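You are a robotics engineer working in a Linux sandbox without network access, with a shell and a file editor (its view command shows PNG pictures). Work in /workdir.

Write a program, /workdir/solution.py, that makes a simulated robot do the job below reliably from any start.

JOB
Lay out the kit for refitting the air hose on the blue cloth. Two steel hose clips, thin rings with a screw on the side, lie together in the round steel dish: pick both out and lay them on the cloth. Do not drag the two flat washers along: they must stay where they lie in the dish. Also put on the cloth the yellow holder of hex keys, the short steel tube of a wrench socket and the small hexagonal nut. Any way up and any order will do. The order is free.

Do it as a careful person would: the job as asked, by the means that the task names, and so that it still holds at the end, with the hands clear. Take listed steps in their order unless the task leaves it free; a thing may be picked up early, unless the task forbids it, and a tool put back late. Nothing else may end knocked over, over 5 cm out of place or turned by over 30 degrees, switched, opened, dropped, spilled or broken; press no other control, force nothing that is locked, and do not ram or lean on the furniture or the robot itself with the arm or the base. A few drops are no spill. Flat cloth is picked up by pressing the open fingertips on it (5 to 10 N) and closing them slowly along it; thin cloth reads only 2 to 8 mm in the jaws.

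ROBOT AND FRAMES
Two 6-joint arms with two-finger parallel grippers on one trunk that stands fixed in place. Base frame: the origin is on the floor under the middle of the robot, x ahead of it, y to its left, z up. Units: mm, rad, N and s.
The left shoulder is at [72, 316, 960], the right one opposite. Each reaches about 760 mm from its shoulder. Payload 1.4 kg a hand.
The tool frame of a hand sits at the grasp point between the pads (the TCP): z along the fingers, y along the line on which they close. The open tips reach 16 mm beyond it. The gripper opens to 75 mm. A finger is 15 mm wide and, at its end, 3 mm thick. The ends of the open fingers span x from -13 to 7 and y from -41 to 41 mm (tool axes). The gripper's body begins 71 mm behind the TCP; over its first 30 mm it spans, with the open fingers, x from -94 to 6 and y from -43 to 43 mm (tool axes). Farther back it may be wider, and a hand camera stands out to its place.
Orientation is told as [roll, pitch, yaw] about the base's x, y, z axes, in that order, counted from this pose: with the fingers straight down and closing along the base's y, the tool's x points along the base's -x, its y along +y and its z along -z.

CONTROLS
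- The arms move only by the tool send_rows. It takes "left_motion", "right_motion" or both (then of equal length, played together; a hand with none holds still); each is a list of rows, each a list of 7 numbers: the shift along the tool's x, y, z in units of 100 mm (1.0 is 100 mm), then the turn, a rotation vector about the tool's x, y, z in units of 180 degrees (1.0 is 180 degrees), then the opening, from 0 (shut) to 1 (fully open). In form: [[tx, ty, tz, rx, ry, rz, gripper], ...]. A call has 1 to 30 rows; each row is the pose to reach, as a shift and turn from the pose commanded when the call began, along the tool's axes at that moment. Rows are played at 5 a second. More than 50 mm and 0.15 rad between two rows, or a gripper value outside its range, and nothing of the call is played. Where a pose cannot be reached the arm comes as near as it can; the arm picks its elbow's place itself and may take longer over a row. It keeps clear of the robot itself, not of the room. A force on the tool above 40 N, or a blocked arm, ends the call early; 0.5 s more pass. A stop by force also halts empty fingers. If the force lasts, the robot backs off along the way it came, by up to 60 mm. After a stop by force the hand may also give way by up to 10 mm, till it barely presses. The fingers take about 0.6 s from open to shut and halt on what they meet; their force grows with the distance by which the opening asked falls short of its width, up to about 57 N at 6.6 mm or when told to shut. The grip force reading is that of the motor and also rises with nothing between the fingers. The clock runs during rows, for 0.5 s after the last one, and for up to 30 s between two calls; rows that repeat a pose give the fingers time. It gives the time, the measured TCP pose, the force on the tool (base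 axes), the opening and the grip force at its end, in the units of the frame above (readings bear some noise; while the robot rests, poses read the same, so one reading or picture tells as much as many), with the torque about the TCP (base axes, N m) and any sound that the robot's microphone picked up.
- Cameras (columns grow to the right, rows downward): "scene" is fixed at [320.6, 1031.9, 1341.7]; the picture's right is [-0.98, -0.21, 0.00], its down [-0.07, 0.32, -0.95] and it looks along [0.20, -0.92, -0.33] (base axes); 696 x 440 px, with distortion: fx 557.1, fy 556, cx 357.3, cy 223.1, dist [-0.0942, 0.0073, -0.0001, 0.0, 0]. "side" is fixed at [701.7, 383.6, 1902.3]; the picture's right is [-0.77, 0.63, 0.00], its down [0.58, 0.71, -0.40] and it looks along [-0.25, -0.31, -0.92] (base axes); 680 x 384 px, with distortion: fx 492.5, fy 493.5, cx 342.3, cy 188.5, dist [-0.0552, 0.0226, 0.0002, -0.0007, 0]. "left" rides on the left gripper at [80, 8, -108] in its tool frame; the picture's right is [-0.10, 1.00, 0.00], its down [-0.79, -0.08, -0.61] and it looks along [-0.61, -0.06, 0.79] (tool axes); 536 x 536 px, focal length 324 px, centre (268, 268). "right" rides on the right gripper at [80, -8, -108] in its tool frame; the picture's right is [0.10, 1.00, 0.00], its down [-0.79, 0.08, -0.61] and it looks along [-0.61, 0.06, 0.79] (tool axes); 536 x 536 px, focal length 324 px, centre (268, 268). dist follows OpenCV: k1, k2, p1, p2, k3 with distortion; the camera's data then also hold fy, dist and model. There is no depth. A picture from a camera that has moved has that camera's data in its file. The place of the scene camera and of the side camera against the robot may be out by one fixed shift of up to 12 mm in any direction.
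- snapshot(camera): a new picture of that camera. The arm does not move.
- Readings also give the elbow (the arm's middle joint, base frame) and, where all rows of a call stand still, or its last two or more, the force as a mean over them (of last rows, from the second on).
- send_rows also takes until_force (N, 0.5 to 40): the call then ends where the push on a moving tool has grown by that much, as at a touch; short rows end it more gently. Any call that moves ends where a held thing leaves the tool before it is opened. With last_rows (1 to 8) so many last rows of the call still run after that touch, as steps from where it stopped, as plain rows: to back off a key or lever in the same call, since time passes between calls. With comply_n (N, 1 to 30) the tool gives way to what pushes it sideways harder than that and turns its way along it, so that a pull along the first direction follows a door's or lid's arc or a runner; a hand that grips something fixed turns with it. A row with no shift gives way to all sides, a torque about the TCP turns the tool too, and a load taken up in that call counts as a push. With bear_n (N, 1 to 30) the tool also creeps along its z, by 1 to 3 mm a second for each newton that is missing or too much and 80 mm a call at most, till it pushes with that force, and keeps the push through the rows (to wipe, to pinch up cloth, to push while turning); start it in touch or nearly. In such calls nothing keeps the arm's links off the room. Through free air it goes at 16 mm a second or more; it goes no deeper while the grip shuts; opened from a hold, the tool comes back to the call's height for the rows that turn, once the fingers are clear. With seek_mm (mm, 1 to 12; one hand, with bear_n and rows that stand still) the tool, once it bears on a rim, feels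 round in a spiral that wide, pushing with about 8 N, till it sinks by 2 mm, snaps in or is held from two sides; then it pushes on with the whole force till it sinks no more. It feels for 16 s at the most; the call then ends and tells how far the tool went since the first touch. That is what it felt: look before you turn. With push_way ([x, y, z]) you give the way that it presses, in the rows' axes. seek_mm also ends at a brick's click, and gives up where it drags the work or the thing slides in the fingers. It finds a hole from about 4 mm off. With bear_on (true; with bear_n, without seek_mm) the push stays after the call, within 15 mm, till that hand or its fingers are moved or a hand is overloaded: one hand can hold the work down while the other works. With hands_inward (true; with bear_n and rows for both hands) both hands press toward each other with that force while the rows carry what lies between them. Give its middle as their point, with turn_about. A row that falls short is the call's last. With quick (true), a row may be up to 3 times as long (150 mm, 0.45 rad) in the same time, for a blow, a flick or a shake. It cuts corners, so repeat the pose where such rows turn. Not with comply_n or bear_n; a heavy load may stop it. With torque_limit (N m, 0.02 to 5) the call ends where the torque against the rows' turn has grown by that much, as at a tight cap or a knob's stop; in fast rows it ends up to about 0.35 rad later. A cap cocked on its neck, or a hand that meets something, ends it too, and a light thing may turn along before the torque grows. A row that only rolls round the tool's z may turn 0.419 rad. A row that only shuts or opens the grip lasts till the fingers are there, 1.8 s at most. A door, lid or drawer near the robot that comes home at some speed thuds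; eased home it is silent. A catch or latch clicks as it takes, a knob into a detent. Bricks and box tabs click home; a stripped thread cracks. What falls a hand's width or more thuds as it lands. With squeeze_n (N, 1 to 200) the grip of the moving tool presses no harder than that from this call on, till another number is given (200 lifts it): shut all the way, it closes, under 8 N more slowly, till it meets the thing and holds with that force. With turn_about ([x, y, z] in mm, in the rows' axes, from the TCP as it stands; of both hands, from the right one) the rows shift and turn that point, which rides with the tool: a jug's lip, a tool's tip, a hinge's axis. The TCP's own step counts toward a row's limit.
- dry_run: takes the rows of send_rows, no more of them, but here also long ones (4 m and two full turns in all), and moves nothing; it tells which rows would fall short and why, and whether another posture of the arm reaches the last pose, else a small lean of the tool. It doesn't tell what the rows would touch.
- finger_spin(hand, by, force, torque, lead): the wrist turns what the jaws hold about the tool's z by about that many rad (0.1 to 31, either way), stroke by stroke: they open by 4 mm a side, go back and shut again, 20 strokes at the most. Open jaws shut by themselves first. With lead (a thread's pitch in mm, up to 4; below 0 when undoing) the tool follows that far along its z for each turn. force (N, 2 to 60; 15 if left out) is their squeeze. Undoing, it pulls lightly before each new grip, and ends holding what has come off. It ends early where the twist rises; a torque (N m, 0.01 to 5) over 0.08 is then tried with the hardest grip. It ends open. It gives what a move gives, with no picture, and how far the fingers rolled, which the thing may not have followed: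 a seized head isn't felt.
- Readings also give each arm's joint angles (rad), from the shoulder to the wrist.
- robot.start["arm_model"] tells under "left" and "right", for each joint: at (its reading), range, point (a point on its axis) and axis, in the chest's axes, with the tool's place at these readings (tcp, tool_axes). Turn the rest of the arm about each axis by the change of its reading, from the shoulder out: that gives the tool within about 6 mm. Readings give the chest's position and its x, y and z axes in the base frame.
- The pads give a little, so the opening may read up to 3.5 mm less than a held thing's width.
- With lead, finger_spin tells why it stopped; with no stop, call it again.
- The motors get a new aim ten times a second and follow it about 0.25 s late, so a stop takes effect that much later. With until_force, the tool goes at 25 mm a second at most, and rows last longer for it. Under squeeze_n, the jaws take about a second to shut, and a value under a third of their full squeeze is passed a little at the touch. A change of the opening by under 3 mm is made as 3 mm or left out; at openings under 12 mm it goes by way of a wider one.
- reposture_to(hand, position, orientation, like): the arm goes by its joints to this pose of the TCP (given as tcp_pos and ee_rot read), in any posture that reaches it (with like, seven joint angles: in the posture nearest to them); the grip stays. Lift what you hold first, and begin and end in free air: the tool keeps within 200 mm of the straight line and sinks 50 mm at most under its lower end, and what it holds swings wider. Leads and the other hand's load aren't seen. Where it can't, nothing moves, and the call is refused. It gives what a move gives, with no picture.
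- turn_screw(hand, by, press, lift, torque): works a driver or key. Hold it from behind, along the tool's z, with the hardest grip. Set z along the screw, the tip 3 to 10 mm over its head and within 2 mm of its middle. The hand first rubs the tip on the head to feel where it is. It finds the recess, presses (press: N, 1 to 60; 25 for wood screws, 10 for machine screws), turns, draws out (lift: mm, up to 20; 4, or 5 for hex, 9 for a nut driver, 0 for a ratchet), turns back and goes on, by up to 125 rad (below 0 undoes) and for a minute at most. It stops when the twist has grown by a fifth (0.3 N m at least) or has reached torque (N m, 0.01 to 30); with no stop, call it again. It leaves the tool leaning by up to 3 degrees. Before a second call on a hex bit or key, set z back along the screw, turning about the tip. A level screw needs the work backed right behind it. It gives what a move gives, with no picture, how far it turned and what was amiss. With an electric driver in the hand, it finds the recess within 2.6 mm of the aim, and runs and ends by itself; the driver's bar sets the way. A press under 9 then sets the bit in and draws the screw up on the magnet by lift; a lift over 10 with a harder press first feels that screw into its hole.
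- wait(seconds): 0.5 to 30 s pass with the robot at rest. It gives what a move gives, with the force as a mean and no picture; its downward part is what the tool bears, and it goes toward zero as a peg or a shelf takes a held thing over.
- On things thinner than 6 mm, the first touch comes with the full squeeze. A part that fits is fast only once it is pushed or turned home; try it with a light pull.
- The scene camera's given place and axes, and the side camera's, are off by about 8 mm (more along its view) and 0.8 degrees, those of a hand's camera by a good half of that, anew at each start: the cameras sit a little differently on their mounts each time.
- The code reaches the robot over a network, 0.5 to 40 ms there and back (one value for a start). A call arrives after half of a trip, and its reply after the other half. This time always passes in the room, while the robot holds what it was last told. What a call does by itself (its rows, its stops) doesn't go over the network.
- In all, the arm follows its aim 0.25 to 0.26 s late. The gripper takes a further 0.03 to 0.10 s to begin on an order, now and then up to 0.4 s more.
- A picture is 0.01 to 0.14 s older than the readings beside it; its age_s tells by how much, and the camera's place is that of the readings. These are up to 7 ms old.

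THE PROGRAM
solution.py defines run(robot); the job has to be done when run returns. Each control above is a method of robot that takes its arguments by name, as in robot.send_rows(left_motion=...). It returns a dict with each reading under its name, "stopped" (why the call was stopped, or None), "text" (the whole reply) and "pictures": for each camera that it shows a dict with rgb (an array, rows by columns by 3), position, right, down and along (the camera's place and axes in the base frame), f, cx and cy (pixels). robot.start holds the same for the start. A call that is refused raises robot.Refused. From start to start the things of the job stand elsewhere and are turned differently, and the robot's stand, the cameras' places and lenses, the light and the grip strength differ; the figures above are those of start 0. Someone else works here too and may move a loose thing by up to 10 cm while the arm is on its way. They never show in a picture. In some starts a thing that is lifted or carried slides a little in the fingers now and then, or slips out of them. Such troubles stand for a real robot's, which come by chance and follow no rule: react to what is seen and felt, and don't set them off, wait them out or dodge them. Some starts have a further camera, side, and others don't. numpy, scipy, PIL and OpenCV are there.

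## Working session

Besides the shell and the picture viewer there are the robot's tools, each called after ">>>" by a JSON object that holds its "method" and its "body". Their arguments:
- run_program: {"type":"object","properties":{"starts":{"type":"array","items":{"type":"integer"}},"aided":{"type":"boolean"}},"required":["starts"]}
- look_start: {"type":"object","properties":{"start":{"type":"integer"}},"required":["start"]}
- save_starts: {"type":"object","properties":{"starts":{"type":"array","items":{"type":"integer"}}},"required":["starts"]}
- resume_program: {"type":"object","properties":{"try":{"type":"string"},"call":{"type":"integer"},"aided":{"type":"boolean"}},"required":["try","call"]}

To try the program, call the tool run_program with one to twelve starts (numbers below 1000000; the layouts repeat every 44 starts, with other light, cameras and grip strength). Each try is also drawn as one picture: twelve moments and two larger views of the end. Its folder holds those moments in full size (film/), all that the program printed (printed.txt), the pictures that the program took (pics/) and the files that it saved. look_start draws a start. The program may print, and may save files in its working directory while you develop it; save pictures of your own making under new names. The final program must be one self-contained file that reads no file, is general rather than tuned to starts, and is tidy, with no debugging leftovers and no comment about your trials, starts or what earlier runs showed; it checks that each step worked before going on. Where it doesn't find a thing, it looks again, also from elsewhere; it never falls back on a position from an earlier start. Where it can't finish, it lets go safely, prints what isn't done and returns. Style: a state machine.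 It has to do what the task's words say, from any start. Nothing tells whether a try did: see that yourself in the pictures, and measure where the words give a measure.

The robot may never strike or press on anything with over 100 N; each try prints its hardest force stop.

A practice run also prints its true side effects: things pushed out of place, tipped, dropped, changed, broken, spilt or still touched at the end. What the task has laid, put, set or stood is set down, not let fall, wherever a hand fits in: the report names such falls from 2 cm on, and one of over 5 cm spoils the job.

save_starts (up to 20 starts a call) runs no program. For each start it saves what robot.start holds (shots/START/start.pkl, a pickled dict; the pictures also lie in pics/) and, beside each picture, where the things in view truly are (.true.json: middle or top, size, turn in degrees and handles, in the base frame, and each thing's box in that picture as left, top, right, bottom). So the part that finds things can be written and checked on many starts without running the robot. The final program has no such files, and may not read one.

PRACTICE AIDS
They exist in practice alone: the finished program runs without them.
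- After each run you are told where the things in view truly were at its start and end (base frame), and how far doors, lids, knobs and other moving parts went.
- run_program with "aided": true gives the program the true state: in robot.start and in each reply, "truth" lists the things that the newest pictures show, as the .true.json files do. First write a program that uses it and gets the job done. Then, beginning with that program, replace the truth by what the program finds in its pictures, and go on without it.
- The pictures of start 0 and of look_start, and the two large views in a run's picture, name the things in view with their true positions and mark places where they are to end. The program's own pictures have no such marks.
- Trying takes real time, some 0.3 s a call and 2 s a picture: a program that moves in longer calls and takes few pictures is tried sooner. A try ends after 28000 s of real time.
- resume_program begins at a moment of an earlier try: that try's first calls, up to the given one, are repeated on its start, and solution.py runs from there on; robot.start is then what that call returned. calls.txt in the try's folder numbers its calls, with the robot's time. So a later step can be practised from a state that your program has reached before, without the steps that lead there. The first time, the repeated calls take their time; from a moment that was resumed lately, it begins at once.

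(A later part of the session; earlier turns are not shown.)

```bash
cd /workdir; ls; ls runs | tail -20; wc -l src/*; cat src/a_core.py src/b_arm.py src/c_view.py
```

```text
ana1.py
ana2.py
ana3.py
ana4.py
build.py
dg.py
ds.py
dz.py
exp1.py
exp2.py
exp3.py
exp4.py
exp5.py
exp6.py
exp_base.py
kin.py
lay.py
mine
mont.py
pics
runs
shots
solution.py
src
src_old
start0
t1.py
t10.py
t11.py
t12.py
t13.py
t14.py
t15.py
t16.py
t17.py
t18.py
t19.py
t2.py
t20.py
t21.py
t22.py
t23.py
t24.py
t25.py
t26.py
t27.py
t28.py
t29.py
t3.py
t30.py
t31.py
t32.py
t4.py
t5.py
t6.py
t7.py
t8.py
t9.py
t_kin.py
tools_list.py
tools_list2.py
007_start39
007_start5
007_start7
007_start8
008_start11
008_start2
008_start24
009_start11
009_start2
009_start24
010_start0
010_start2
011_start2
011_start24
012_start0
012_start11
012_start2
012_start24
012_start25
012_start4
  103 src/a_core.py
  122 src/b_arm.py
  129 src/c_view.py
   84 src/d_cloth.py
   61 src/e_shapes.py
  231 src/f_things.py
  118 src/g_plan.py
  362 src/h_job.py
   68 src/x_log.py
 1278 total
from collections import namedtuple
from functools import cached_property

import cv2
import numpy as np
from scipy.optimize import least_squares
from scipy.spatial.transform import Rotation

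BENCH_Z = 880.0
FULL_OPENING = 75.0
TIP = np.array([6.0, 0.0, 16.0])
CAMERA, CAMERA_TILT = np.array([80.0, 0.0, -108.0]) - TIP, 0.657
FINGERS_DOWN = np.diag([-1.0, 1.0, -1.0])
FINGER = np.array([[[x, y, z] for x in (0, -depth) for y in (0, thick)]
                   for z, depth, thick in ((0, 13, 3), (-22, 26, 7), (-55, 50, 22), (-72, 60, 26))], float)
UP = np.array([0.0, 0.0, 1.0])
rad = np.radians


def turn(rotation_vector):
    return Rotation.from_rotvec(rotation_vector).as_matrix()


def turn_between(a, b):
    """The rotation vector, in a's own axes, that takes the axes a to b."""
    return Rotation.from_matrix(a.T @ b).as_rotvec()


def hand_axes(yaw, lean, roll=0.0):
    """Tool axes of a hand that faces yaw, leans forward by lean and is rolled about its heading."""
    angles = np.stack(np.broadcast_arrays(yaw, roll, -np.asarray(lean)), -1)
    return Rotation.from_euler("ZXY", angles).as_matrix() @ FINGERS_DOWN


def heading(angle):
    angle = np.asarray(angle, float)
    return np.stack([np.cos(angle), np.sin(angle), np.zeros_like(angle)], -1)


def dot(a, b):
    return np.sum(a * b, axis=-1)


def norm(a):
    return np.linalg.norm(a, axis=-1)


class Kinematics:
    """Closed-form joint angles of one arm; a pose is a fingertip place and the tool's axes."""

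    def __init__(self, start, side):
        model = start["arm_model"][side]
        real = [i for i, axis in enumerate(model["axis"]) if any(axis)]
        chest = np.array(start["chest axes"]).T
        points = np.array(model["point"])[real] @ chest.T + start["chest position"]
        axes = np.array(model["axis"])[real] @ chest.T
        tool = Rotation.from_matrix(chest @ np.array(model["tool_axes"]).T).as_matrix()
        tip = chest @ model["tcp"] + start["chest position"] + tool @ TIP
        wrist = points[5] + axes[5] * dot(points[4] - points[5], axes[5])
        self.base = np.array([points[0][0], points[0][1], points[1][2]])
        self.wrist_in_tool = tool.T @ (wrist - tip)
        self.shoulder_out = norm(points[1] - self.base)
        self.links = norm(np.diff([points[1], points[2], points[3], wrist], axis=0))
        angles, own_axes, _ = self.solve(tip, tool)
        ends = np.array(model["range"])[real] - np.array(model["at"])[real, None]
        self.limits = np.sort(angles[:, None] + ends * np.sign(dot(own_axes, axes))[:, None], axis=1)
        self.limits[2, 0] = 0.0

    def solve(self, tip, tool):
        """Joint angles (the elbow's is 0 when stretched), joint axes and points on those axes."""
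        upper, fore, last = self.links
        wrist = tip + tool @ self.wrist_in_tool
        away = wrist - self.base
        swing = np.arctan2(away[..., 1], away[..., 0])
        out, across = heading(swing), heading(swing + np.pi / 2)
        x, y, z = np.moveaxis(tool, -1, 0)
        pitch = np.arctan2(dot(z, out), z[..., 2]) % (2 * np.pi)
        link = out * np.sin(pitch)[..., None] + UP * np.cos(pitch)[..., None]
        shoulder = self.base + out * self.shoulder_out
        span = wrist - last * link - shoulder
        bend = np.arccos(np.clip((dot(span, span) - upper**2 - fore**2) / (2 * upper * fore), -1, 1))
        rise = np.arctan2(dot(span, out), span[..., 2]) - np.arctan2(fore * np.sin(bend), upper + fore * np.cos(bend))
        elbow = shoulder + upper * (out * np.sin(rise)[..., None] + UP * np.cos(rise)[..., None])
        fifth = np.cross(across, link)
        angles = [swing, rise, bend, pitch - rise - bend, -np.arcsin(np.clip(dot(z, across), -1, 1)),
                  np.arctan2(-dot(fifth, y), dot(fifth, x))]
        axes = np.broadcast_arrays(UP, across, across, across, fifth, z)
        points = np.broadcast_arrays(self.base, shoulder, elbow, shoulder + span, wrist, wrist)
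        return np.stack(angles, -1), np.stack(axes, -2), np.stack(points, -2)

    def reaches(self, tip, tool, bend=0.45, margin=0.08):
        angles = self.solve(tip, tool)[0]
        inside = (angles > self.limits[:, 0] + margin) & (angles < self.limits[:, 1] - margin)
        return inside.all(-1) & (angles[..., 2] > bend)

    def jacobian(self, tip, tool):
        """Shift (rows 0-2) and turn (rows 3-5) of the fingertips for each error: three shifts, six joint angles."""
        _, axes, points = self.solve(tip, tool)
        return np.c_[np.eye(6, 3), np.vstack([np.cross(axes, tip - points).T, axes.T])]

    def bearing(self, place):
        away = np.asarray(place) - self.base
        return np.arctan2(away[..., 1], away[..., 0])


def angles_of(tool, near_yaw):
    """Yaw (the one nearest to near_yaw), lean and roll of the tool's axes."""
    yaw, roll, back = Rotation.from_matrix(tool @ FINGERS_DOWN).as_euler("ZXY")
    return np.array([near_yaw + (yaw - near_yaw + np.pi) % (2 * np.pi) - np.pi, -back, roll])


class Arm(Kinematics):
    """One arm. Its poses are [x, y, z, yaw, lean, roll] of the fingertips, corrected by what its camera saw."""

    def __init__(self, robot, side):
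        super().__init__(robot.start, side)
        self.robot, self.side = robot, side
        self.reading = robot.start
        self.errors = np.zeros(9)
        self.opening = FULL_OPENING
        self.command = self.read_pose()
        self.camera_shift = np.zeros(3)
        self.white = np.ones(3)
        self.stopped = None
        self.outward = 1 if side == "left" else -1

    def read_pose(self):
        tool = Rotation.from_euler("xyz", self.reading[self.side + "_ee_rot"]).as_matrix() @ FINGERS_DOWN
        return self.reading[self.side + "_tcp_pos"] + tool @ TIP, tool

    def corrected(self, tip, tool, sign=1):
        error = self.jacobian(tip, tool) @ self.errors * sign
        return tip + error[:3], turn(error[3:]) @ tool

    def as_read(self, pose):
        tip, tool = pose[:3], hand_axes(*pose[3:])
        guess = self.corrected(tip, tool, -1)
        error = self.jacobian(*guess) @ self.errors
        return tip - error[:3], turn(-error[3:]) @ tool

    def as_pose(self, tip, tool):
        tip, tool = self.corrected(tip, tool)
        return np.r_[tip, angles_of(tool, self.bearing(tip))]

    @property
    def pose(self):
        return self.as_pose(*self.read_pose())

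    @property
    def aim(self):
        return self.as_pose(*self.command)

    @property
    def width(self):
        return self.reading[self.side + "_grip_width"]

    def play(self, poses, **options):
        """Sends poses (as read) as rows; False if the call was stopped."""
        for first in range(0, len(poses), 30):
            tip0, tool0 = self.command
            rows = [[*(tool0.T @ (tip - tool @ TIP - tip0) + TIP) / 100, *turn_between(tool0, tool) / np.pi,
                     self.opening / FULL_OPENING] for tip, tool in poses[first:first + 30]]
            self.reading = self.robot.send_rows(**{self.side + "_motion": np.array(rows).tolist()}, **options)
            self.command = poses[first:first + 30][-1]
            self.stopped = self.reading["stopped"]
            if self.stopped or norm(self.read_pose()[0] - self.command[0]) > 40:
                self.command = self.read_pose()
            if self.stopped:
                return False
        return True

    def move(self, *waypoints, step=30.0, rest=1):
        """Goes through the waypoints in straight lines, by at most step mm a row, and rests for some rows."""
        poses, here = [], self.aim
        for there in waypoints:
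            there = np.array(there, float)
            rows = max(1, np.ceil(norm(there[:3] - here[:3]) / step), np.ceil(np.abs(there[3:] - here[3:]).sum() / 0.13))
            poses += [self.as_read(here + (there - here) * k / rows) for k in range(1, int(rows) + 1)]
            here = there
        return self.play(poses + poses[-1:] * rest)

    def shift(self, by, **options):
        return self.move(self.aim + np.r_[by, 0, 0, 0], **options)

    def feel_down(self, place, patience, deepest=20.0):
        """Sinks over a place in short steps until the fingertips stop following; False if they meet nothing.

        Near the place's height, falling behind by patience mm counts as a touch; higher up it takes more.
        """
        behind, following = 0.0, False
        while self.pose[2] > place[2] - deepest:
            before = self.pose[:3]
            height = before[2] - place[2]
            step = np.r_[np.clip(0.6 * (place - before)[:2], -2, 2) * (behind < 3), -np.clip(height / 3, 2.5, 6)]
            if not self.shift(step, rest=0):
                return False
            short = self.pose[:3] - before - step
            behind = behind + norm(short) if short[2] > -0.6 * step[2] else 0.0
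            following |= behind == 0
            if behind > (20 if not following else patience if height < 6 else 9):
                return self.shift(UP * min(behind, 8) * 0.8, rest=0)
        return False

    def rise(self, height):
        return self.move(np.r_[self.aim[:2], self.pose[2] + height, self.aim[3:]], step=8)

    def set_opening(self, opening):
        self.opening = float(np.clip(opening, 0, FULL_OPENING))
        return self.play([self.command] * 4)

    def park(self):
        yaw = self.outward * rad(40)
        self.opening = FULL_OPENING
        return self.move(np.r_[self.base + heading(yaw) * 270 + UP * 80, yaw, rad(15), 0])

    def view_pose(self, target, distance, lean, swing):
        """A pose from which the camera sees the target, clear of the fingers, from about that distance."""
        yaw = self.bearing(target) + swing
        for extra in np.arange(0, 400, 20):
            for lean_now in np.arange(lean, rad(45), rad(2)):
                tool = hand_axes(yaw, lean_now)
                tip = target - heading(yaw) * extra - tool @ (CAMERA + distance * np.array([-0.28, 0, 0.96]))
                if self.reaches(tip, tool, rad(38)):
                    return np.r_[tip, yaw, lean_now, 0]
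        return self.aim


class View:
    """A hand camera's picture, with the place that the arm's present calibration gives it."""

    def __init__(self, arm, picture):
        self.arm, self.rgb, self.width = arm, picture["rgb"], arm.width
        self.focal, self.centre = picture["f"], np.array([picture["cx"], picture["cy"]]) - 0.5
        self.read_tip, self.read_tool = arm.read_pose()
        self.jacobian = arm.jacobian(self.read_tip, self.read_tool)
        self.mount_place = self.read_tool.T @ (picture["position"] - self.read_tip)
        self.mount_axes = self.read_tool.T @ np.array([picture[k] for k in ("right", "down", "along")]).T
        self.blurred = {}
        self.locate()

    def locate(self):
        error = self.jacobian @ self.arm.errors
        self.tip, self.tool = self.read_tip + error[:3], turn(error[3:]) @ self.read_tool
        self.place = self.tip + self.tool @ (self.mount_place + self.arm.camera_shift)
        self.axes = self.tool @ self.mount_axes

    def project(self, points):
        local = (points - self.place) @ self.axes
        return local[..., :2] / np.maximum(local[..., 2:], 1.0) * self.focal + self.centre

    def rays(self, pixels):
        flat = (pixels - self.centre) / self.focal
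        return np.concatenate([flat, np.ones_like(flat[..., :1])], -1) @ self.axes.T

    def on_plane(self, pixels, height):
        rays = self.rays(pixels)
        return self.place + rays * ((height - self.place[2]) / np.minimum(rays[..., 2], -1e-3))[..., None]

    @cached_property
    def clear(self):
        """1 where the hand's own fingers and body do not hide the room."""
        mask = np.ones(self.rgb.shape[:2], np.uint8)
        for side in (-1, 1):
            for part in (FINGER[:2], FINGER[1:]):
                corners = (part.reshape(-1, 3) + [0, self.width / 2, 0]) * [1, side, 1]
                pixels = self.project(self.tip + corners @ self.tool.T)
                cv2.fillConvexPoly(mask, cv2.convexHull(np.round(pixels).astype(np.int32)), 0)
        mask[int(self.project(self.tip + self.tool @ FINGER[-1, 0])[1]):] = 0
        return cv2.erode(mask, np.ones((7, 7), np.uint8), borderValue=0)

    @cached_property
    def hues(self):
        """How blue and how yellow each pixel is, with the bench taken as grey."""
        red, green, blue = cv2.split(cv2.GaussianBlur(self.rgb / self.arm.white, (0, 0), 0.8).astype(np.float32))
        return (blue - red) / (blue + red + 40), (np.minimum(red, green) - blue) / (np.minimum(red, green) + blue + 40)

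    @cached_property
    def slope(self):
        """The brightness gradient as complex numbers, in units of what counts as a clear edge."""
        grey = np.log(cv2.GaussianBlur(self.rgb.mean(2, dtype=np.float32), (0, 0), 0.8) + 30)
        slope = (cv2.Scharr(grey, -1, 1, 0) + 1j * cv2.Scharr(grey, -1, 0, 1)) / 32
        return slope / (0.01 + 2 * np.median(np.abs(slope[:250]))) * self.clear

    def edges(self, blur):
        """Per pixel: edge direction without sign (doubled angle), with sign, and whether the pixel is seen."""
        if blur not in self.blurred:
            signed = self.slope / np.sqrt(np.abs(self.slope)**2 + 1)
            field = np.dstack([signed**2, signed]).astype(np.complex64).view(np.float32)
            self.blurred[blur] = cv2.GaussianBlur(field, (0, 0), blur)
        return self.blurred[blur]

    @cached_property
    def busy(self):
        """How rich in edges the surroundings of each pixel are, 0 to 1."""
        strength = np.abs(self.slope)**2
        return cv2.GaussianBlur(strength / (strength + 4), (0, 0), 5)

    @cached_property
    def spots(self):
        """Pixels at which something stands out from the bench."""
        peaks = (self.busy == cv2.dilate(self.busy, np.ones((15, 15)))) & (self.busy > 0.04)
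        return np.argwhere(peaks)[:, ::-1].astype(float)

    def patches(self, mask, least_area):
        """Outlines (pixels) of a mask's patches, each with a flag for the points that no finger or border cuts."""
        mask = cv2.morphologyEx(mask.astype(np.uint8) & self.clear, cv2.MORPH_OPEN, np.ones((3, 3), np.uint8))
        inner = cv2.erode(self.clear, np.ones((5, 5), np.uint8))
        outlines = [c[:, 0] for c in cv2.findContours(mask, cv2.RETR_EXTERNAL, cv2.CHAIN_APPROX_NONE)[0]
                    if cv2.contourArea(c) >= least_area]
        return [(c.astype(float), inner[c[:, 1], c[:, 0]] > 0) for c in outlines]


def white_point(views):
    """The camera's colour cast, from the bench that fills most of its pictures."""
    pixels = np.vstack([v.rgb[:200:4, ::4].reshape(-1, 3) for v in views]).astype(float)
    pixels = pixels[(pixels.min(1) > 50) & (pixels.max(1) < 240)]
    return np.median(pixels / pixels.mean(1, keepdims=True), axis=0)


def sample(image, pixels):
    """The image's values at sub-pixel places, 0 outside of it."""
    flat = pixels.reshape(-1, 2).astype(np.float32)
    spare = -len(flat) % 1024
    grid = np.pad(flat, ((0, spare), (0, 0))).reshape(-1, 1024, 2)
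    values = cv2.remap(image, grid, None, cv2.INTER_LINEAR)
    return values.reshape(-1, *image.shape[2:])[:len(flat)].reshape(*pixels.shape[:-1], *image.shape[2:])


def find_fingertips(views):
    """Pixels of the two open fingers' tips, and how clearly they stand out (0 to 1)."""
    view = views[0]
    grey = np.percentile([v.rgb.mean(2) for v in views], 70, axis=0).astype(np.float32)
    grey = np.log(cv2.GaussianBlur(grey, (0, 0), 0.7) + 10)
    tips, scores = [], []
    for side in (-1, 1):
        outline = np.array([[-12, 0, 0], [0, 0, 0], [0, 2.9, 0], [1, 6, -20]]) + [0, view.width / 2, 0]
        outline = view.project(view.tip + (outline * [1, side, 1]) @ view.tool.T)
        spots, normals = [], []
        for a, b, count in zip(outline, outline[1:], (10, 6, 12)):
            spots += list(np.linspace(a, b, count))
            normals += [np.array([b[1] - a[1], a[0] - b[0]]) / norm(b - a) * side] * count
        shifts = np.stack(np.meshgrid(*[np.arange(-24, 24, 0.34)] * 2), -1).reshape(-1, 1, 2)
        step = sample(grey, spots + 1.2 * np.array(normals) + shifts) - sample(grey, spots - 1.2 * np.array(normals) + shifts)
        score = np.tanh(step / 0.8).mean(1)
        tips.append(outline[1:3].mean(0) + shifts[score.argmax(), 0])
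        scores.append(score.max())
    return np.array(tips), min(scores)


def camera_shift(view, tips):
    """How far the camera truly sits from its given place on the hand (tool axes), told by the fingertips."""
    rays = view.rays(tips) @ view.tool
    ranges = np.linalg.lstsq(np.c_[-rays[0], rays[1]], [0, view.width + 2.9, 0], rcond=None)[0]
    return -(rays * ranges[:, None]).mean(0) - view.mount_place
```

```bash
cd /workdir; cat src/g_plan.py src/h_job.py
```

```text
LEANS = rad(np.arange(14, 51, 3))
HOVER, TOUCH_GAP = 45.0, 2.5
CARRY_HEIGHTS = np.arange(28.0, 90.0, 4.0)
Grip = namedtuple("Grip", "offset yaw lean roll")
Plan = namedtuple("Plan", "cost arm grip spot")


def hand_points(opening):
    """Points on the fingers and on the camera, in tool axes from the fingertips."""
    levels = np.array([0, 7, 14, 22, 33, 44, 55, 72])
    depths, thicknesses = (np.interp(levels, -FINGER[:, 3, 2], size) for size in (FINGER[:, 3, 0], FINGER[:, 3, 1]))
    fingers = [[x * depth, side * (opening / 2 + y * thickness), -level]
               for level, depth, thickness in zip(levels, depths, thicknesses)
               for x in (0, 0.5, 1) for y in (0, 1) for side in (-1, 1)]
    box = np.array([[x, y, z] for x in (-18, 18) for y in (-26, -9, 9, 26) for z in (0, -24)])
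    return np.vstack([fingers, CAMERA + box @ turn([0, -CAMERA_TILT, 0]).T])


def hand_at(poses, opening):
    return poses[:, None, :3] + hand_points(opening) @ np.swapaxes(hand_axes(*poses[:, 3:].T), 1, 2)


def riding(points, pose, poses):
    """Where points that the hand holds at one pose come to be at others, if only its place and yaw change."""
    return poses[:, None, :3] + (points - pose[:3]) @ np.swapaxes(turn(np.outer(poses[:, 3] - pose[3], UP)), 1, 2)


def gap(points, walls):
    """The least distance between the walls and each set of points."""
    least = np.full(points.shape[:-2], 100.0)
    for a, b, inner, outer, top in walls:
        span, away = (b - a)[:2], points[..., :2] - a[:2]
        distance = norm(away - np.clip(away @ span / (span @ span + 1e-9), 0, 1)[..., None] * span)
        least = np.minimum(least, np.maximum(np.maximum(inner - distance, distance - outer), points[..., 2] - top).min(-1))
    return least


def shortfall(value, wanted, least):
    """A cost that grows from 0 to 4 as a value drops from wanted to least, and is endless below that."""
    return np.where(value < least, np.inf, 4 * (np.maximum(wanted - value, 0) / (wanted - least))**2)


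def off_bearing(arm, place, yaw):
    return (yaw - arm.bearing(place) + np.pi) % (2 * np.pi) - np.pi


def pose_costs(arm, poses, opening, walls):
    """How hard it is for the arm to come down to each pose."""
    tips, tools = poses[:, :3], hand_axes(*poses[:, 3:].T)
    costs = shortfall(arm.solve(tips, tools)[0][:, 2], rad(52), rad(30)) + 0.5 * off_bearing(arm, tips, poses[:, 3])**2
    costs[~(arm.reaches(tips, tools) & arm.reaches(tips + UP * HOVER, tools, rad(20)))] = np.inf
    able = np.isfinite(costs)
    if able.any():
        costs[able] += 2 * shortfall(gap(hand_at(poses[able], opening), walls), 14, 2)
    return costs


def grip_pose(arm, thing, grip):
    """The pose in which the lower fingertip is on the surface and the pads are at the grip's point."""
    tip = thing.foot + grip.offset - heading(grip.yaw) * (9 - 11.5 * grip.lean)
    tip[2] += TOUCH_GAP + abs(np.sin(grip.roll)) * np.cos(grip.lean) * (thing.opening / 2 + 3)
    return np.r_[tip, arm.bearing(tip) + off_bearing(arm, tip, grip.yaw), grip.lean, grip.roll]


def best_grip(arm, thing, lean, walls):
    options = [(Grip(offset, yaw, lean, roll), cost + (roll / rad(12))**2)
               for offset, yaw, cost in thing.grips() for roll in thing.rolls]
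    poses = np.array([grip_pose(arm, thing, grip) for grip, _ in options])
    costs = pose_costs(arm, poses, thing.opening, walls + thing.walls()[1:]) + [cost for _, cost in options]
    return costs.min(), options[costs.argmin()][0]


def best_spot(arm, thing, grip, cloth, walls):
    """The hand's pose for laying the thing on the cloth, well inside its edges and apart from other things."""
    start = grip_pose(arm, thing, grip)
    tips = grid(CLOTH_SIDE / 2, 10) @ turn(UP * cloth[2]).T[:2] + [*cloth[:2], BENCH_Z + CLOTH_TOP]
    poses = np.vstack([np.c_[tips, arm.bearing(tips) + swing, np.tile([grip.lean, 0], (len(tips), 1))]
                       for swing in rad(np.arange(-60, 61, 15))])
    outlines = riding(thing.gripped(grip.yaw).outline(), np.r_[start[:2], thing.foot[2], start[3:]], poses)
    costs = shortfall(cloth_margin(cloth, outlines), 26, 8) + norm(poses[:, :2] - start[:2]) / 150
    for more in (lambda k: shortfall(gap(outlines[k], walls), 24, 7), lambda k: pose_costs(arm, poses[k], thing.opening, walls)):
        able = np.isfinite(costs)
        if able.any():
            costs[able] += more(able)
    return costs.min(), poses[costs.argmin()]


def best_plan(arms, thing, cloth, walls):
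    """The easiest way to take the thing and lay it on the cloth with one lean of the hand, or None."""
    best = Plan(np.inf, None, None, None)
    for arm in arms:
        for lean in LEANS:
            cost, grip = best_grip(arm, thing, lean, walls)
            cost += ((lean - rad(20)) / rad(10))**2
            if cost < best.cost:
                more, spot = best_spot(arm, thing, grip, cloth, walls)
                best = min(best, Plan(cost + more, arm, grip, spot), key=lambda plan: plan.cost)
    return best if best.arm else None


def carry_path(arm, thing, start, goal, walls):
    """Waypoints that keep the held thing low, and lead round other things rather than over them."""
    best_cost, best = np.inf, None
    share = np.linspace(0, 1, 17)[:, None]
    aside = np.r_[np.cross(UP, goal[:3] - start[:3]) / (norm((goal - start)[:2]) + 1), 0, 0, 0]
    for bulge in steps(150, 30):
        poses = start + (goal - start) * share + aside * bulge * np.sin(np.pi * share)
        points = np.concatenate([hand_at(poses, thing.opening), riding(thing.outline(), start, poses)], axis=1)
        blocked = np.array([gap(points + UP * height, walls) < 16 for height in CARRY_HEIGHTS[:-1]])
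        heights = np.pad(CARRY_HEIGHTS[blocked.sum(0)], 1, mode="edge")
        poses[:, 2] += np.max([heights[:-2], heights[1:-1], heights[2:]], axis=0)
        beyond = ~arm.reaches(poses[:, :3], hand_axes(*poses[:, 3:].T), rad(20))
        cost = poses[:, 2].mean() + norm(np.diff(poses[:, :2], axis=0)).sum() / 15 + 100 * beyond.sum()
        if cost < best_cost:
            best_cost, best = cost, poses
    return best


KIT = (Holder, Clip, Clip, Socket, Nut)
MAX_PICKS, MAX_SEARCHES, MAX_STEPS = 6, 5, 400
CLOSE, WIDE = 220.0, 320.0


class Item:
    """One piece of the kit, and what is known of it."""

    def __init__(self, kind):
        self.kind = kind
        self.seen = None
        self.last_place = None
        self.leads = []
        self.picks = self.searches = 0

    def lose(self, place):
        self.seen, self.last_place, self.leads, self.searches = None, place, [place], 0


class Job:
    """The state machine: each state is a method that returns the next one."""

    def __init__(self, robot):
        self.robot = robot
        self.arms = [Arm(robot, "left"), Arm(robot, "right")]
        self.arm = None
        self.views, self.surveys = [], 0
        self.cloth, self.dish, self.washers, self.first_washers = None, None, [], []
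        self.items = [Item(kind) for kind in KIT]
        self.item = self.plan = self.target = self.held_at = self.eye = None
        self.corrections, self.felt = 0, False

    # What is known of the bench

    def others(self, item=None):
        things = [self.dish, *self.washers, *(other.seen for other in self.items if other is not item)]
        return [thing for thing in things if thing]

    def walls(self, item=None):
        return [wall for thing in self.others(item) for wall in thing.walls()]

    def in_dish(self, place):
        return self.dish is not None and self.dish.holds(place)

    def support(self, place):
        """The point of the dish's floor, the cloth or the bench under a place."""
        if self.in_dish(place):
            return np.r_[place[:2], self.dish.floor[2]]
        return np.r_[place[:2], BENCH_Z + CLOTH_TOP * (cloth_margin(self.cloth, place[None]) > 0)]

    def laid(self, item):
        return item.seen is not None and cloth_margin(self.cloth, item.seen.outline()) > 2

    # Looking

    def use(self, arm):
        if self.arm not in (None, arm):
            self.arm.park()
        self.arm = arm

    def snapshot(self):
        return View(self.arm, self.robot.snapshot(camera=self.arm.side)["pictures"][self.arm.side])

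    def look_at(self, place, distance, swing=0.0, lean=rad(20), arm=None):
        self.use(arm or min(self.arms, key=lambda arm: norm((place - arm.base)[:2]) - 110 * (arm is self.arm)))
        self.arm.opening = FULL_OPENING
        self.arm.move(self.arm.view_pose(place, distance, lean, swing))
        return self.snapshot()

    def sweep(self):
        """Pictures of the whole bench from both hands, from other places each time."""
        aside = rad((0, 18, -18)[self.surveys % 3])
        self.surveys += 1
        self.views = []
        for arm in self.arms:
            for radius, lean, bearings in ((380, 20, (38, -2, -42)), (580, 30, (-35, -2, 30))):
                for bearing in rad(bearings) * arm.outward + aside:
                    place = np.r_[(arm.base + heading(bearing) * radius)[:2], BENCH_Z]
                    self.views.append(self.look_at(place, WIDE + 10, -aside, rad(lean), arm))

    def explained(self, thing, view, others):
        """Whether a match is really one of the other things."""
        sight = thing.place + (view.place - thing.place) * np.linspace(0, 45, 24)[:, None] / (view.place - thing.place)[2]
        for other in others:
            apart = norm((thing.place - other.place)[:2])
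            if isinstance(other, Dish) and isinstance(thing, (Clip, Washer)):
                continue
            if apart < 0.55 * (thing.radius + other.radius) or gap(sight, other.walls()) < 0 and thing.radius < 20:
                return True
            if isinstance(other, Dish) and apart < other.radius:
                return True
        return False

    def sightings(self, kind, views, others, any_rest=False, feet=None):
        """Places at which the views show something like that kind of thing, the likeliest first."""
        found = []
        for view in views:
            hinted = [self.support(view.on_plane(pixel, BENCH_Z + kind.rests[0].middle)) for pixel in kind.hints(view)]
            for foot in hinted if feet is None else feet:
                if foot[0] > 280 and norm(foot - view.place) < 560 and min(norm(foot - a.base) for a in self.arms) < 800:
                    thing = kind.find(view, foot, kind.reach if feet is None else 8, rests=None if any_rest else kind.rests[:1])
                    if thing.score > 0.6 * kind.sure and not self.explained(thing, view, others):
                        around = view.project(thing.place + heading(ANY_YAW) * (thing.radius + 22))
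                        found.append((thing.score - 0.5 * sample(view.busy, around).mean() * (feet is None), thing))
        distinct = []
        for _, thing in sorted(found, key=lambda entry: -entry[0]):
            if all(norm((thing.place - other.place)[:2]) > 1.1 * kind.radius for other in distinct):
                distinct.append(thing)
        return distinct

    def inspect_dish(self, place, arm=None):
        """Looks closely at the dish, and finds its washers. Returns the view, or None if the dish is not there."""
        view = self.look_at(place, CLOSE, arm=arm)
        dish = Dish.find(view, np.r_[place[:2], BENCH_Z], 30, 14)
        if dish.score < Dish.sure:
            return None
        for item in self.items:
            if item.seen and self.in_dish(item.seen.place):
                item.seen = item.seen.moved(dish.place - self.dish.place)
        self.dish = dish
        self.washers = [washer for washer in self.sightings(Washer, [view], [], feet=dish.floor_points())[:2]
                        if washer.score > Washer.sure]
        return view

    def confirm(self, item, place, arm=None):
        """Looks closely at a place, and notes the item as seen if it is there."""
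        if self.in_dish(place):
            offset = place - self.dish.floor
            view = self.inspect_dish(self.dish.floor, arm)
            place = self.dish.floor + offset
        else:
            view = self.look_at(place, CLOSE, arm=arm)
        return view is not None and self.recognise(item, view, place)

    def recognise(self, item, view, place):
        rests = item.kind.rests if item.picks or item.searches > 1 else item.kind.rests[:1]
        thing = item.kind.find(view, self.support(place), 10 if self.in_dish(place) else 22, rests=rests)
        if thing.score < thing.sure or self.explained(thing, view, self.others(item)):
            return False
        if item.kind is Clip:
            thing.find_screw(view, self.walls(item))
        item.seen = thing
        return True

    def track(self, depth):
        """Finds the target again from where the hand is; False if it has gone."""
        view, old = self.snapshot(), self.target
        foot, reach = old.foot, 14
        if self.in_dish(self.item.seen.place):
            from_dish = self.item.seen.foot - self.dish.foot
            foot, reach, depth = Dish.find(view, foot - from_dish, reach, depth).foot + from_dish, 6, 0
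        new = old.find(view, foot, reach, depth, [old.rest])
        if new.score < 0.7 * old.sure or not new.lies_like(old):
            return False
        self.target, self.eye = old.moved(new.place - old.place), view.place
        return True

    def grip_pose(self, height=0.0):
        return grip_pose(self.arm, self.target, self.plan.grip) + [0, 0, height, 0, 0, 0]

    def withdraw(self):
        self.arm.rise(36)
        self.arm.shift(hand_axes(*self.arm.aim[3:]) @ [0, 0, -60])

    # The states

    def start(self):
        for arm in self.arms:
            arm.shift([-8, 0, 110])
            arm.park()
        return self.find_cloth

    def find_cloth(self):
        """Surveys the bench, and calibrates cameras and arms on the fingertips and the cloth."""
        self.sweep()
        for arm in self.arms:
            own = [view for view in self.views if view.arm is arm]
            tips, clearness = find_fingertips(own)
            arm.white = white_point(own)
            if clearness > 0.3 and not arm.camera_shift.any():
                arm.camera_shift = camera_shift(own[0], tips)
        self.cloth = calibrate(self.arms, self.views)
        if self.cloth is not None:
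            middle = np.r_[self.cloth[:2], BENCH_Z]
            for arm in reversed(self.arms):
                if norm(middle - arm.base) < 800:
                    self.views += [self.look_at(middle, distance, 0.0, rad(25), arm) for distance in (WIDE + 10, 250)]
            self.cloth = calibrate(self.arms, self.views)
        if self.cloth is None:
            return self.find_cloth if self.surveys < 3 else self.finish
        return self.find_dish

    def find_dish(self):
        for lead in self.sightings(Dish, self.views, [])[:3]:
            view = self.inspect_dish(lead.foot)
            if view:
                self.first_washers = [washer.place - self.dish.place for washer in self.washers]
                rings = self.sightings(Clip, [view], [], feet=self.dish.floor_points())
                for item, ring in zip([item for item in self.items if item.kind is Clip], rings):
                    item.leads = [ring.foot]
                return self.choose
        if self.surveys >= 3:
            return self.choose
        self.sweep()
        return self.find_dish

    def choose(self):
        """Takes up the next item: first those to be found, then those to be brought to the cloth."""
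        for self.item in self.items:
            if self.item.seen is None and self.item.searches <= MAX_SEARCHES:
                return self.search
        for self.item in self.items:
            if self.item.seen and not self.laid(self.item) and self.item.picks < MAX_PICKS:
                plan = best_plan(self.arms, self.item.seen, self.cloth, self.walls(self.item))
                if plan:
                    self.use(plan.arm)
                    return self.prepare
        return self.finish

    def search(self):
        """Follows up the leads to an item; without any, looks for new ones, first nearby and then everywhere."""
        item = self.item
        if item.leads:
            self.confirm(item, item.leads.pop(0))
            return self.choose
        item.searches += 1
        if item.searches > MAX_SEARCHES:
            return self.choose
        if item.last_place is not None and item.searches <= 2:
            swings = (0,) if item.searches == 1 else (-0.7, 0.7)
            views = [self.look_at(item.last_place, WIDE, swing) for swing in swings]
        else:
            if item.searches > 1:
                self.sweep()
            views = self.views
        found = self.sightings(item.kind, views, self.others(item), any_rest=item.picks > 0 or item.searches > 1)
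        if item.kind is Clip and self.dish and (view := self.inspect_dish(self.dish.floor)):
            found += self.sightings(Clip, [view], self.others(item), feet=self.dish.floor_points())
        item.leads = [thing.foot for thing in sorted(found[:3], key=lambda thing: -thing.score)]
        return self.search

    def prepare(self):
        """Sees the item afresh with the hand that is to take it, and plans the move."""
        item = self.item
        item.picks += 1
        if not self.confirm(item, item.seen.foot, self.arm):
            item.lose(item.seen.foot)
            return self.choose
        self.plan = best_plan([self.arm], item.seen, self.cloth, self.walls(item))
        self.target, self.corrections, self.felt = item.seen, 0, False
        return self.approach if self.plan else self.choose

    def approach(self):
        """Turns the hand as planned, well short of the item, and looks again."""
        self.arm.opening = self.target.opening
        pose = self.grip_pose(HOVER)
        pose[:3] += hand_axes(*pose[3:]) @ [0, 0, -55]
        return self.hover if self.arm.move(pose) and self.track(16) else self.retreat

    def hover(self):
        """Brings the open fingers over the item, until a new picture agrees."""
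        self.corrections += 1
        if self.corrections > 5 or not (self.arm.move(self.grip_pose(HOVER), step=10) and self.track(0 if self.felt else 8)):
            return self.retreat
        return self.descend if norm((self.grip_pose() - self.arm.pose)[:2]) < 8 else self.hover

    def descend(self):
        """Feels for the surface beside the item. Its height tells how far off the item really was in the last picture."""
        arm, expected = self.arm, self.grip_pose()
        if not arm.feel_down(expected[:3], patience=6) or arm.pose[2] - expected[2] > self.target.depth_error:
            return self.retreat
        sight = self.target.place - self.eye
        self.target, self.felt = self.target.moved(sight * (arm.pose[2] - expected[2]) / sight[2]), True
        along, across, _ = (self.grip_pose() - arm.pose)[:3] @ turn(UP * expected[3])
        if abs(along) < self.target.slack and abs(across) < self.target.opening / 4:
            return self.grip
        arm.rise(30)
        return self.hover

    def grip(self):
        arm = self.arm
        arm.set_opening(0)
        self.held_at = arm.pose
        self.target = self.target.gripped(self.held_at[3])
        return self.lift if self.holding() else self.let_go

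    def holding(self):
        least, most = self.target.held_width
        return least < self.arm.width < most

    def lift(self):
        """Lifts the item and checks that it has come along."""
        if not (self.arm.rise(CARRY_HEIGHTS[0]) and self.holding()):
            return self.put_back
        if self.item.kind is Clip:
            seen = Clip.find(self.snapshot(), self.target.foot + (self.arm.pose - self.held_at)[:3], 8, 8)
            if seen.score < 0.7 * Clip.sure:
                return self.put_back
        return self.carry

    def carry(self):
        arm = self.arm
        spot = self.plan.spot + np.r_[UP * (self.held_at[2] - self.target.foot[2]), 0, 0, 0]
        path = carry_path(arm, self.target, self.held_at, spot, self.walls(self.item))
        path[:, 2] += max(0.0, (arm.aim - arm.pose)[2])
        return self.set_down if arm.move(*path, step=15) and self.holding() else self.put_back

    def set_down(self):
        self.arm.feel_down(self.plan.spot[:3] + UP * TOUCH_GAP, patience=2.5)
        return self.let_go

    def put_back(self):
        """After a mishap: whatever the fingers may still hold is lowered before they open."""
        if self.holding():
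            self.arm.feel_down(self.support(self.arm.pose[:3]) + UP * TOUCH_GAP, patience=2.5)
        return self.let_go

    def let_go(self):
        pose = self.arm.pose
        self.arm.set_opening(self.target.opening)
        self.item.lose(self.support(riding(self.target.place[None], self.held_at, pose[None])[0, 0]))
        self.withdraw()
        return self.check_cloth

    def retreat(self):
        self.item.lose(self.support(self.target.place))
        self.withdraw()
        return self.choose

    def check_cloth(self):
        """Looks at the cloth and at all that should lie on it."""
        laid = [item for item in self.items if self.laid(item)]
        view = self.look_at(np.r_[self.cloth[:2], BENCH_Z], 280)
        self.cloth = refit_cloth(view, self.cloth)
        for item in laid:
            if not self.recognise(item, view, item.seen.foot):
                item.lose(item.seen.foot)
        return self.choose

    def finish(self):
        """Checks the washers, takes the hands away and tells what is not done."""
        if self.dish and self.inspect_dish(self.dish.floor):
            now = [washer.place - self.dish.place for washer in self.washers]
            if not all(any(norm(a - b) < 10 for b in now) for a in self.first_washers):
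                print("Not done: a washer is not seen where it lay in the dish.")
        self.use(None)
        if self.cloth is None:
            print("Not done: the cloth was not found, so nothing was moved.")
            return None
        for item in self.items:
            if not self.laid(item):
                print(f"Not done: a {item.kind.name}", "is not on the cloth." if item.seen else "was not found.")
        return None


def run(robot):
    job = Job(robot)
    state = job.start
    while state:
        state = state()
```

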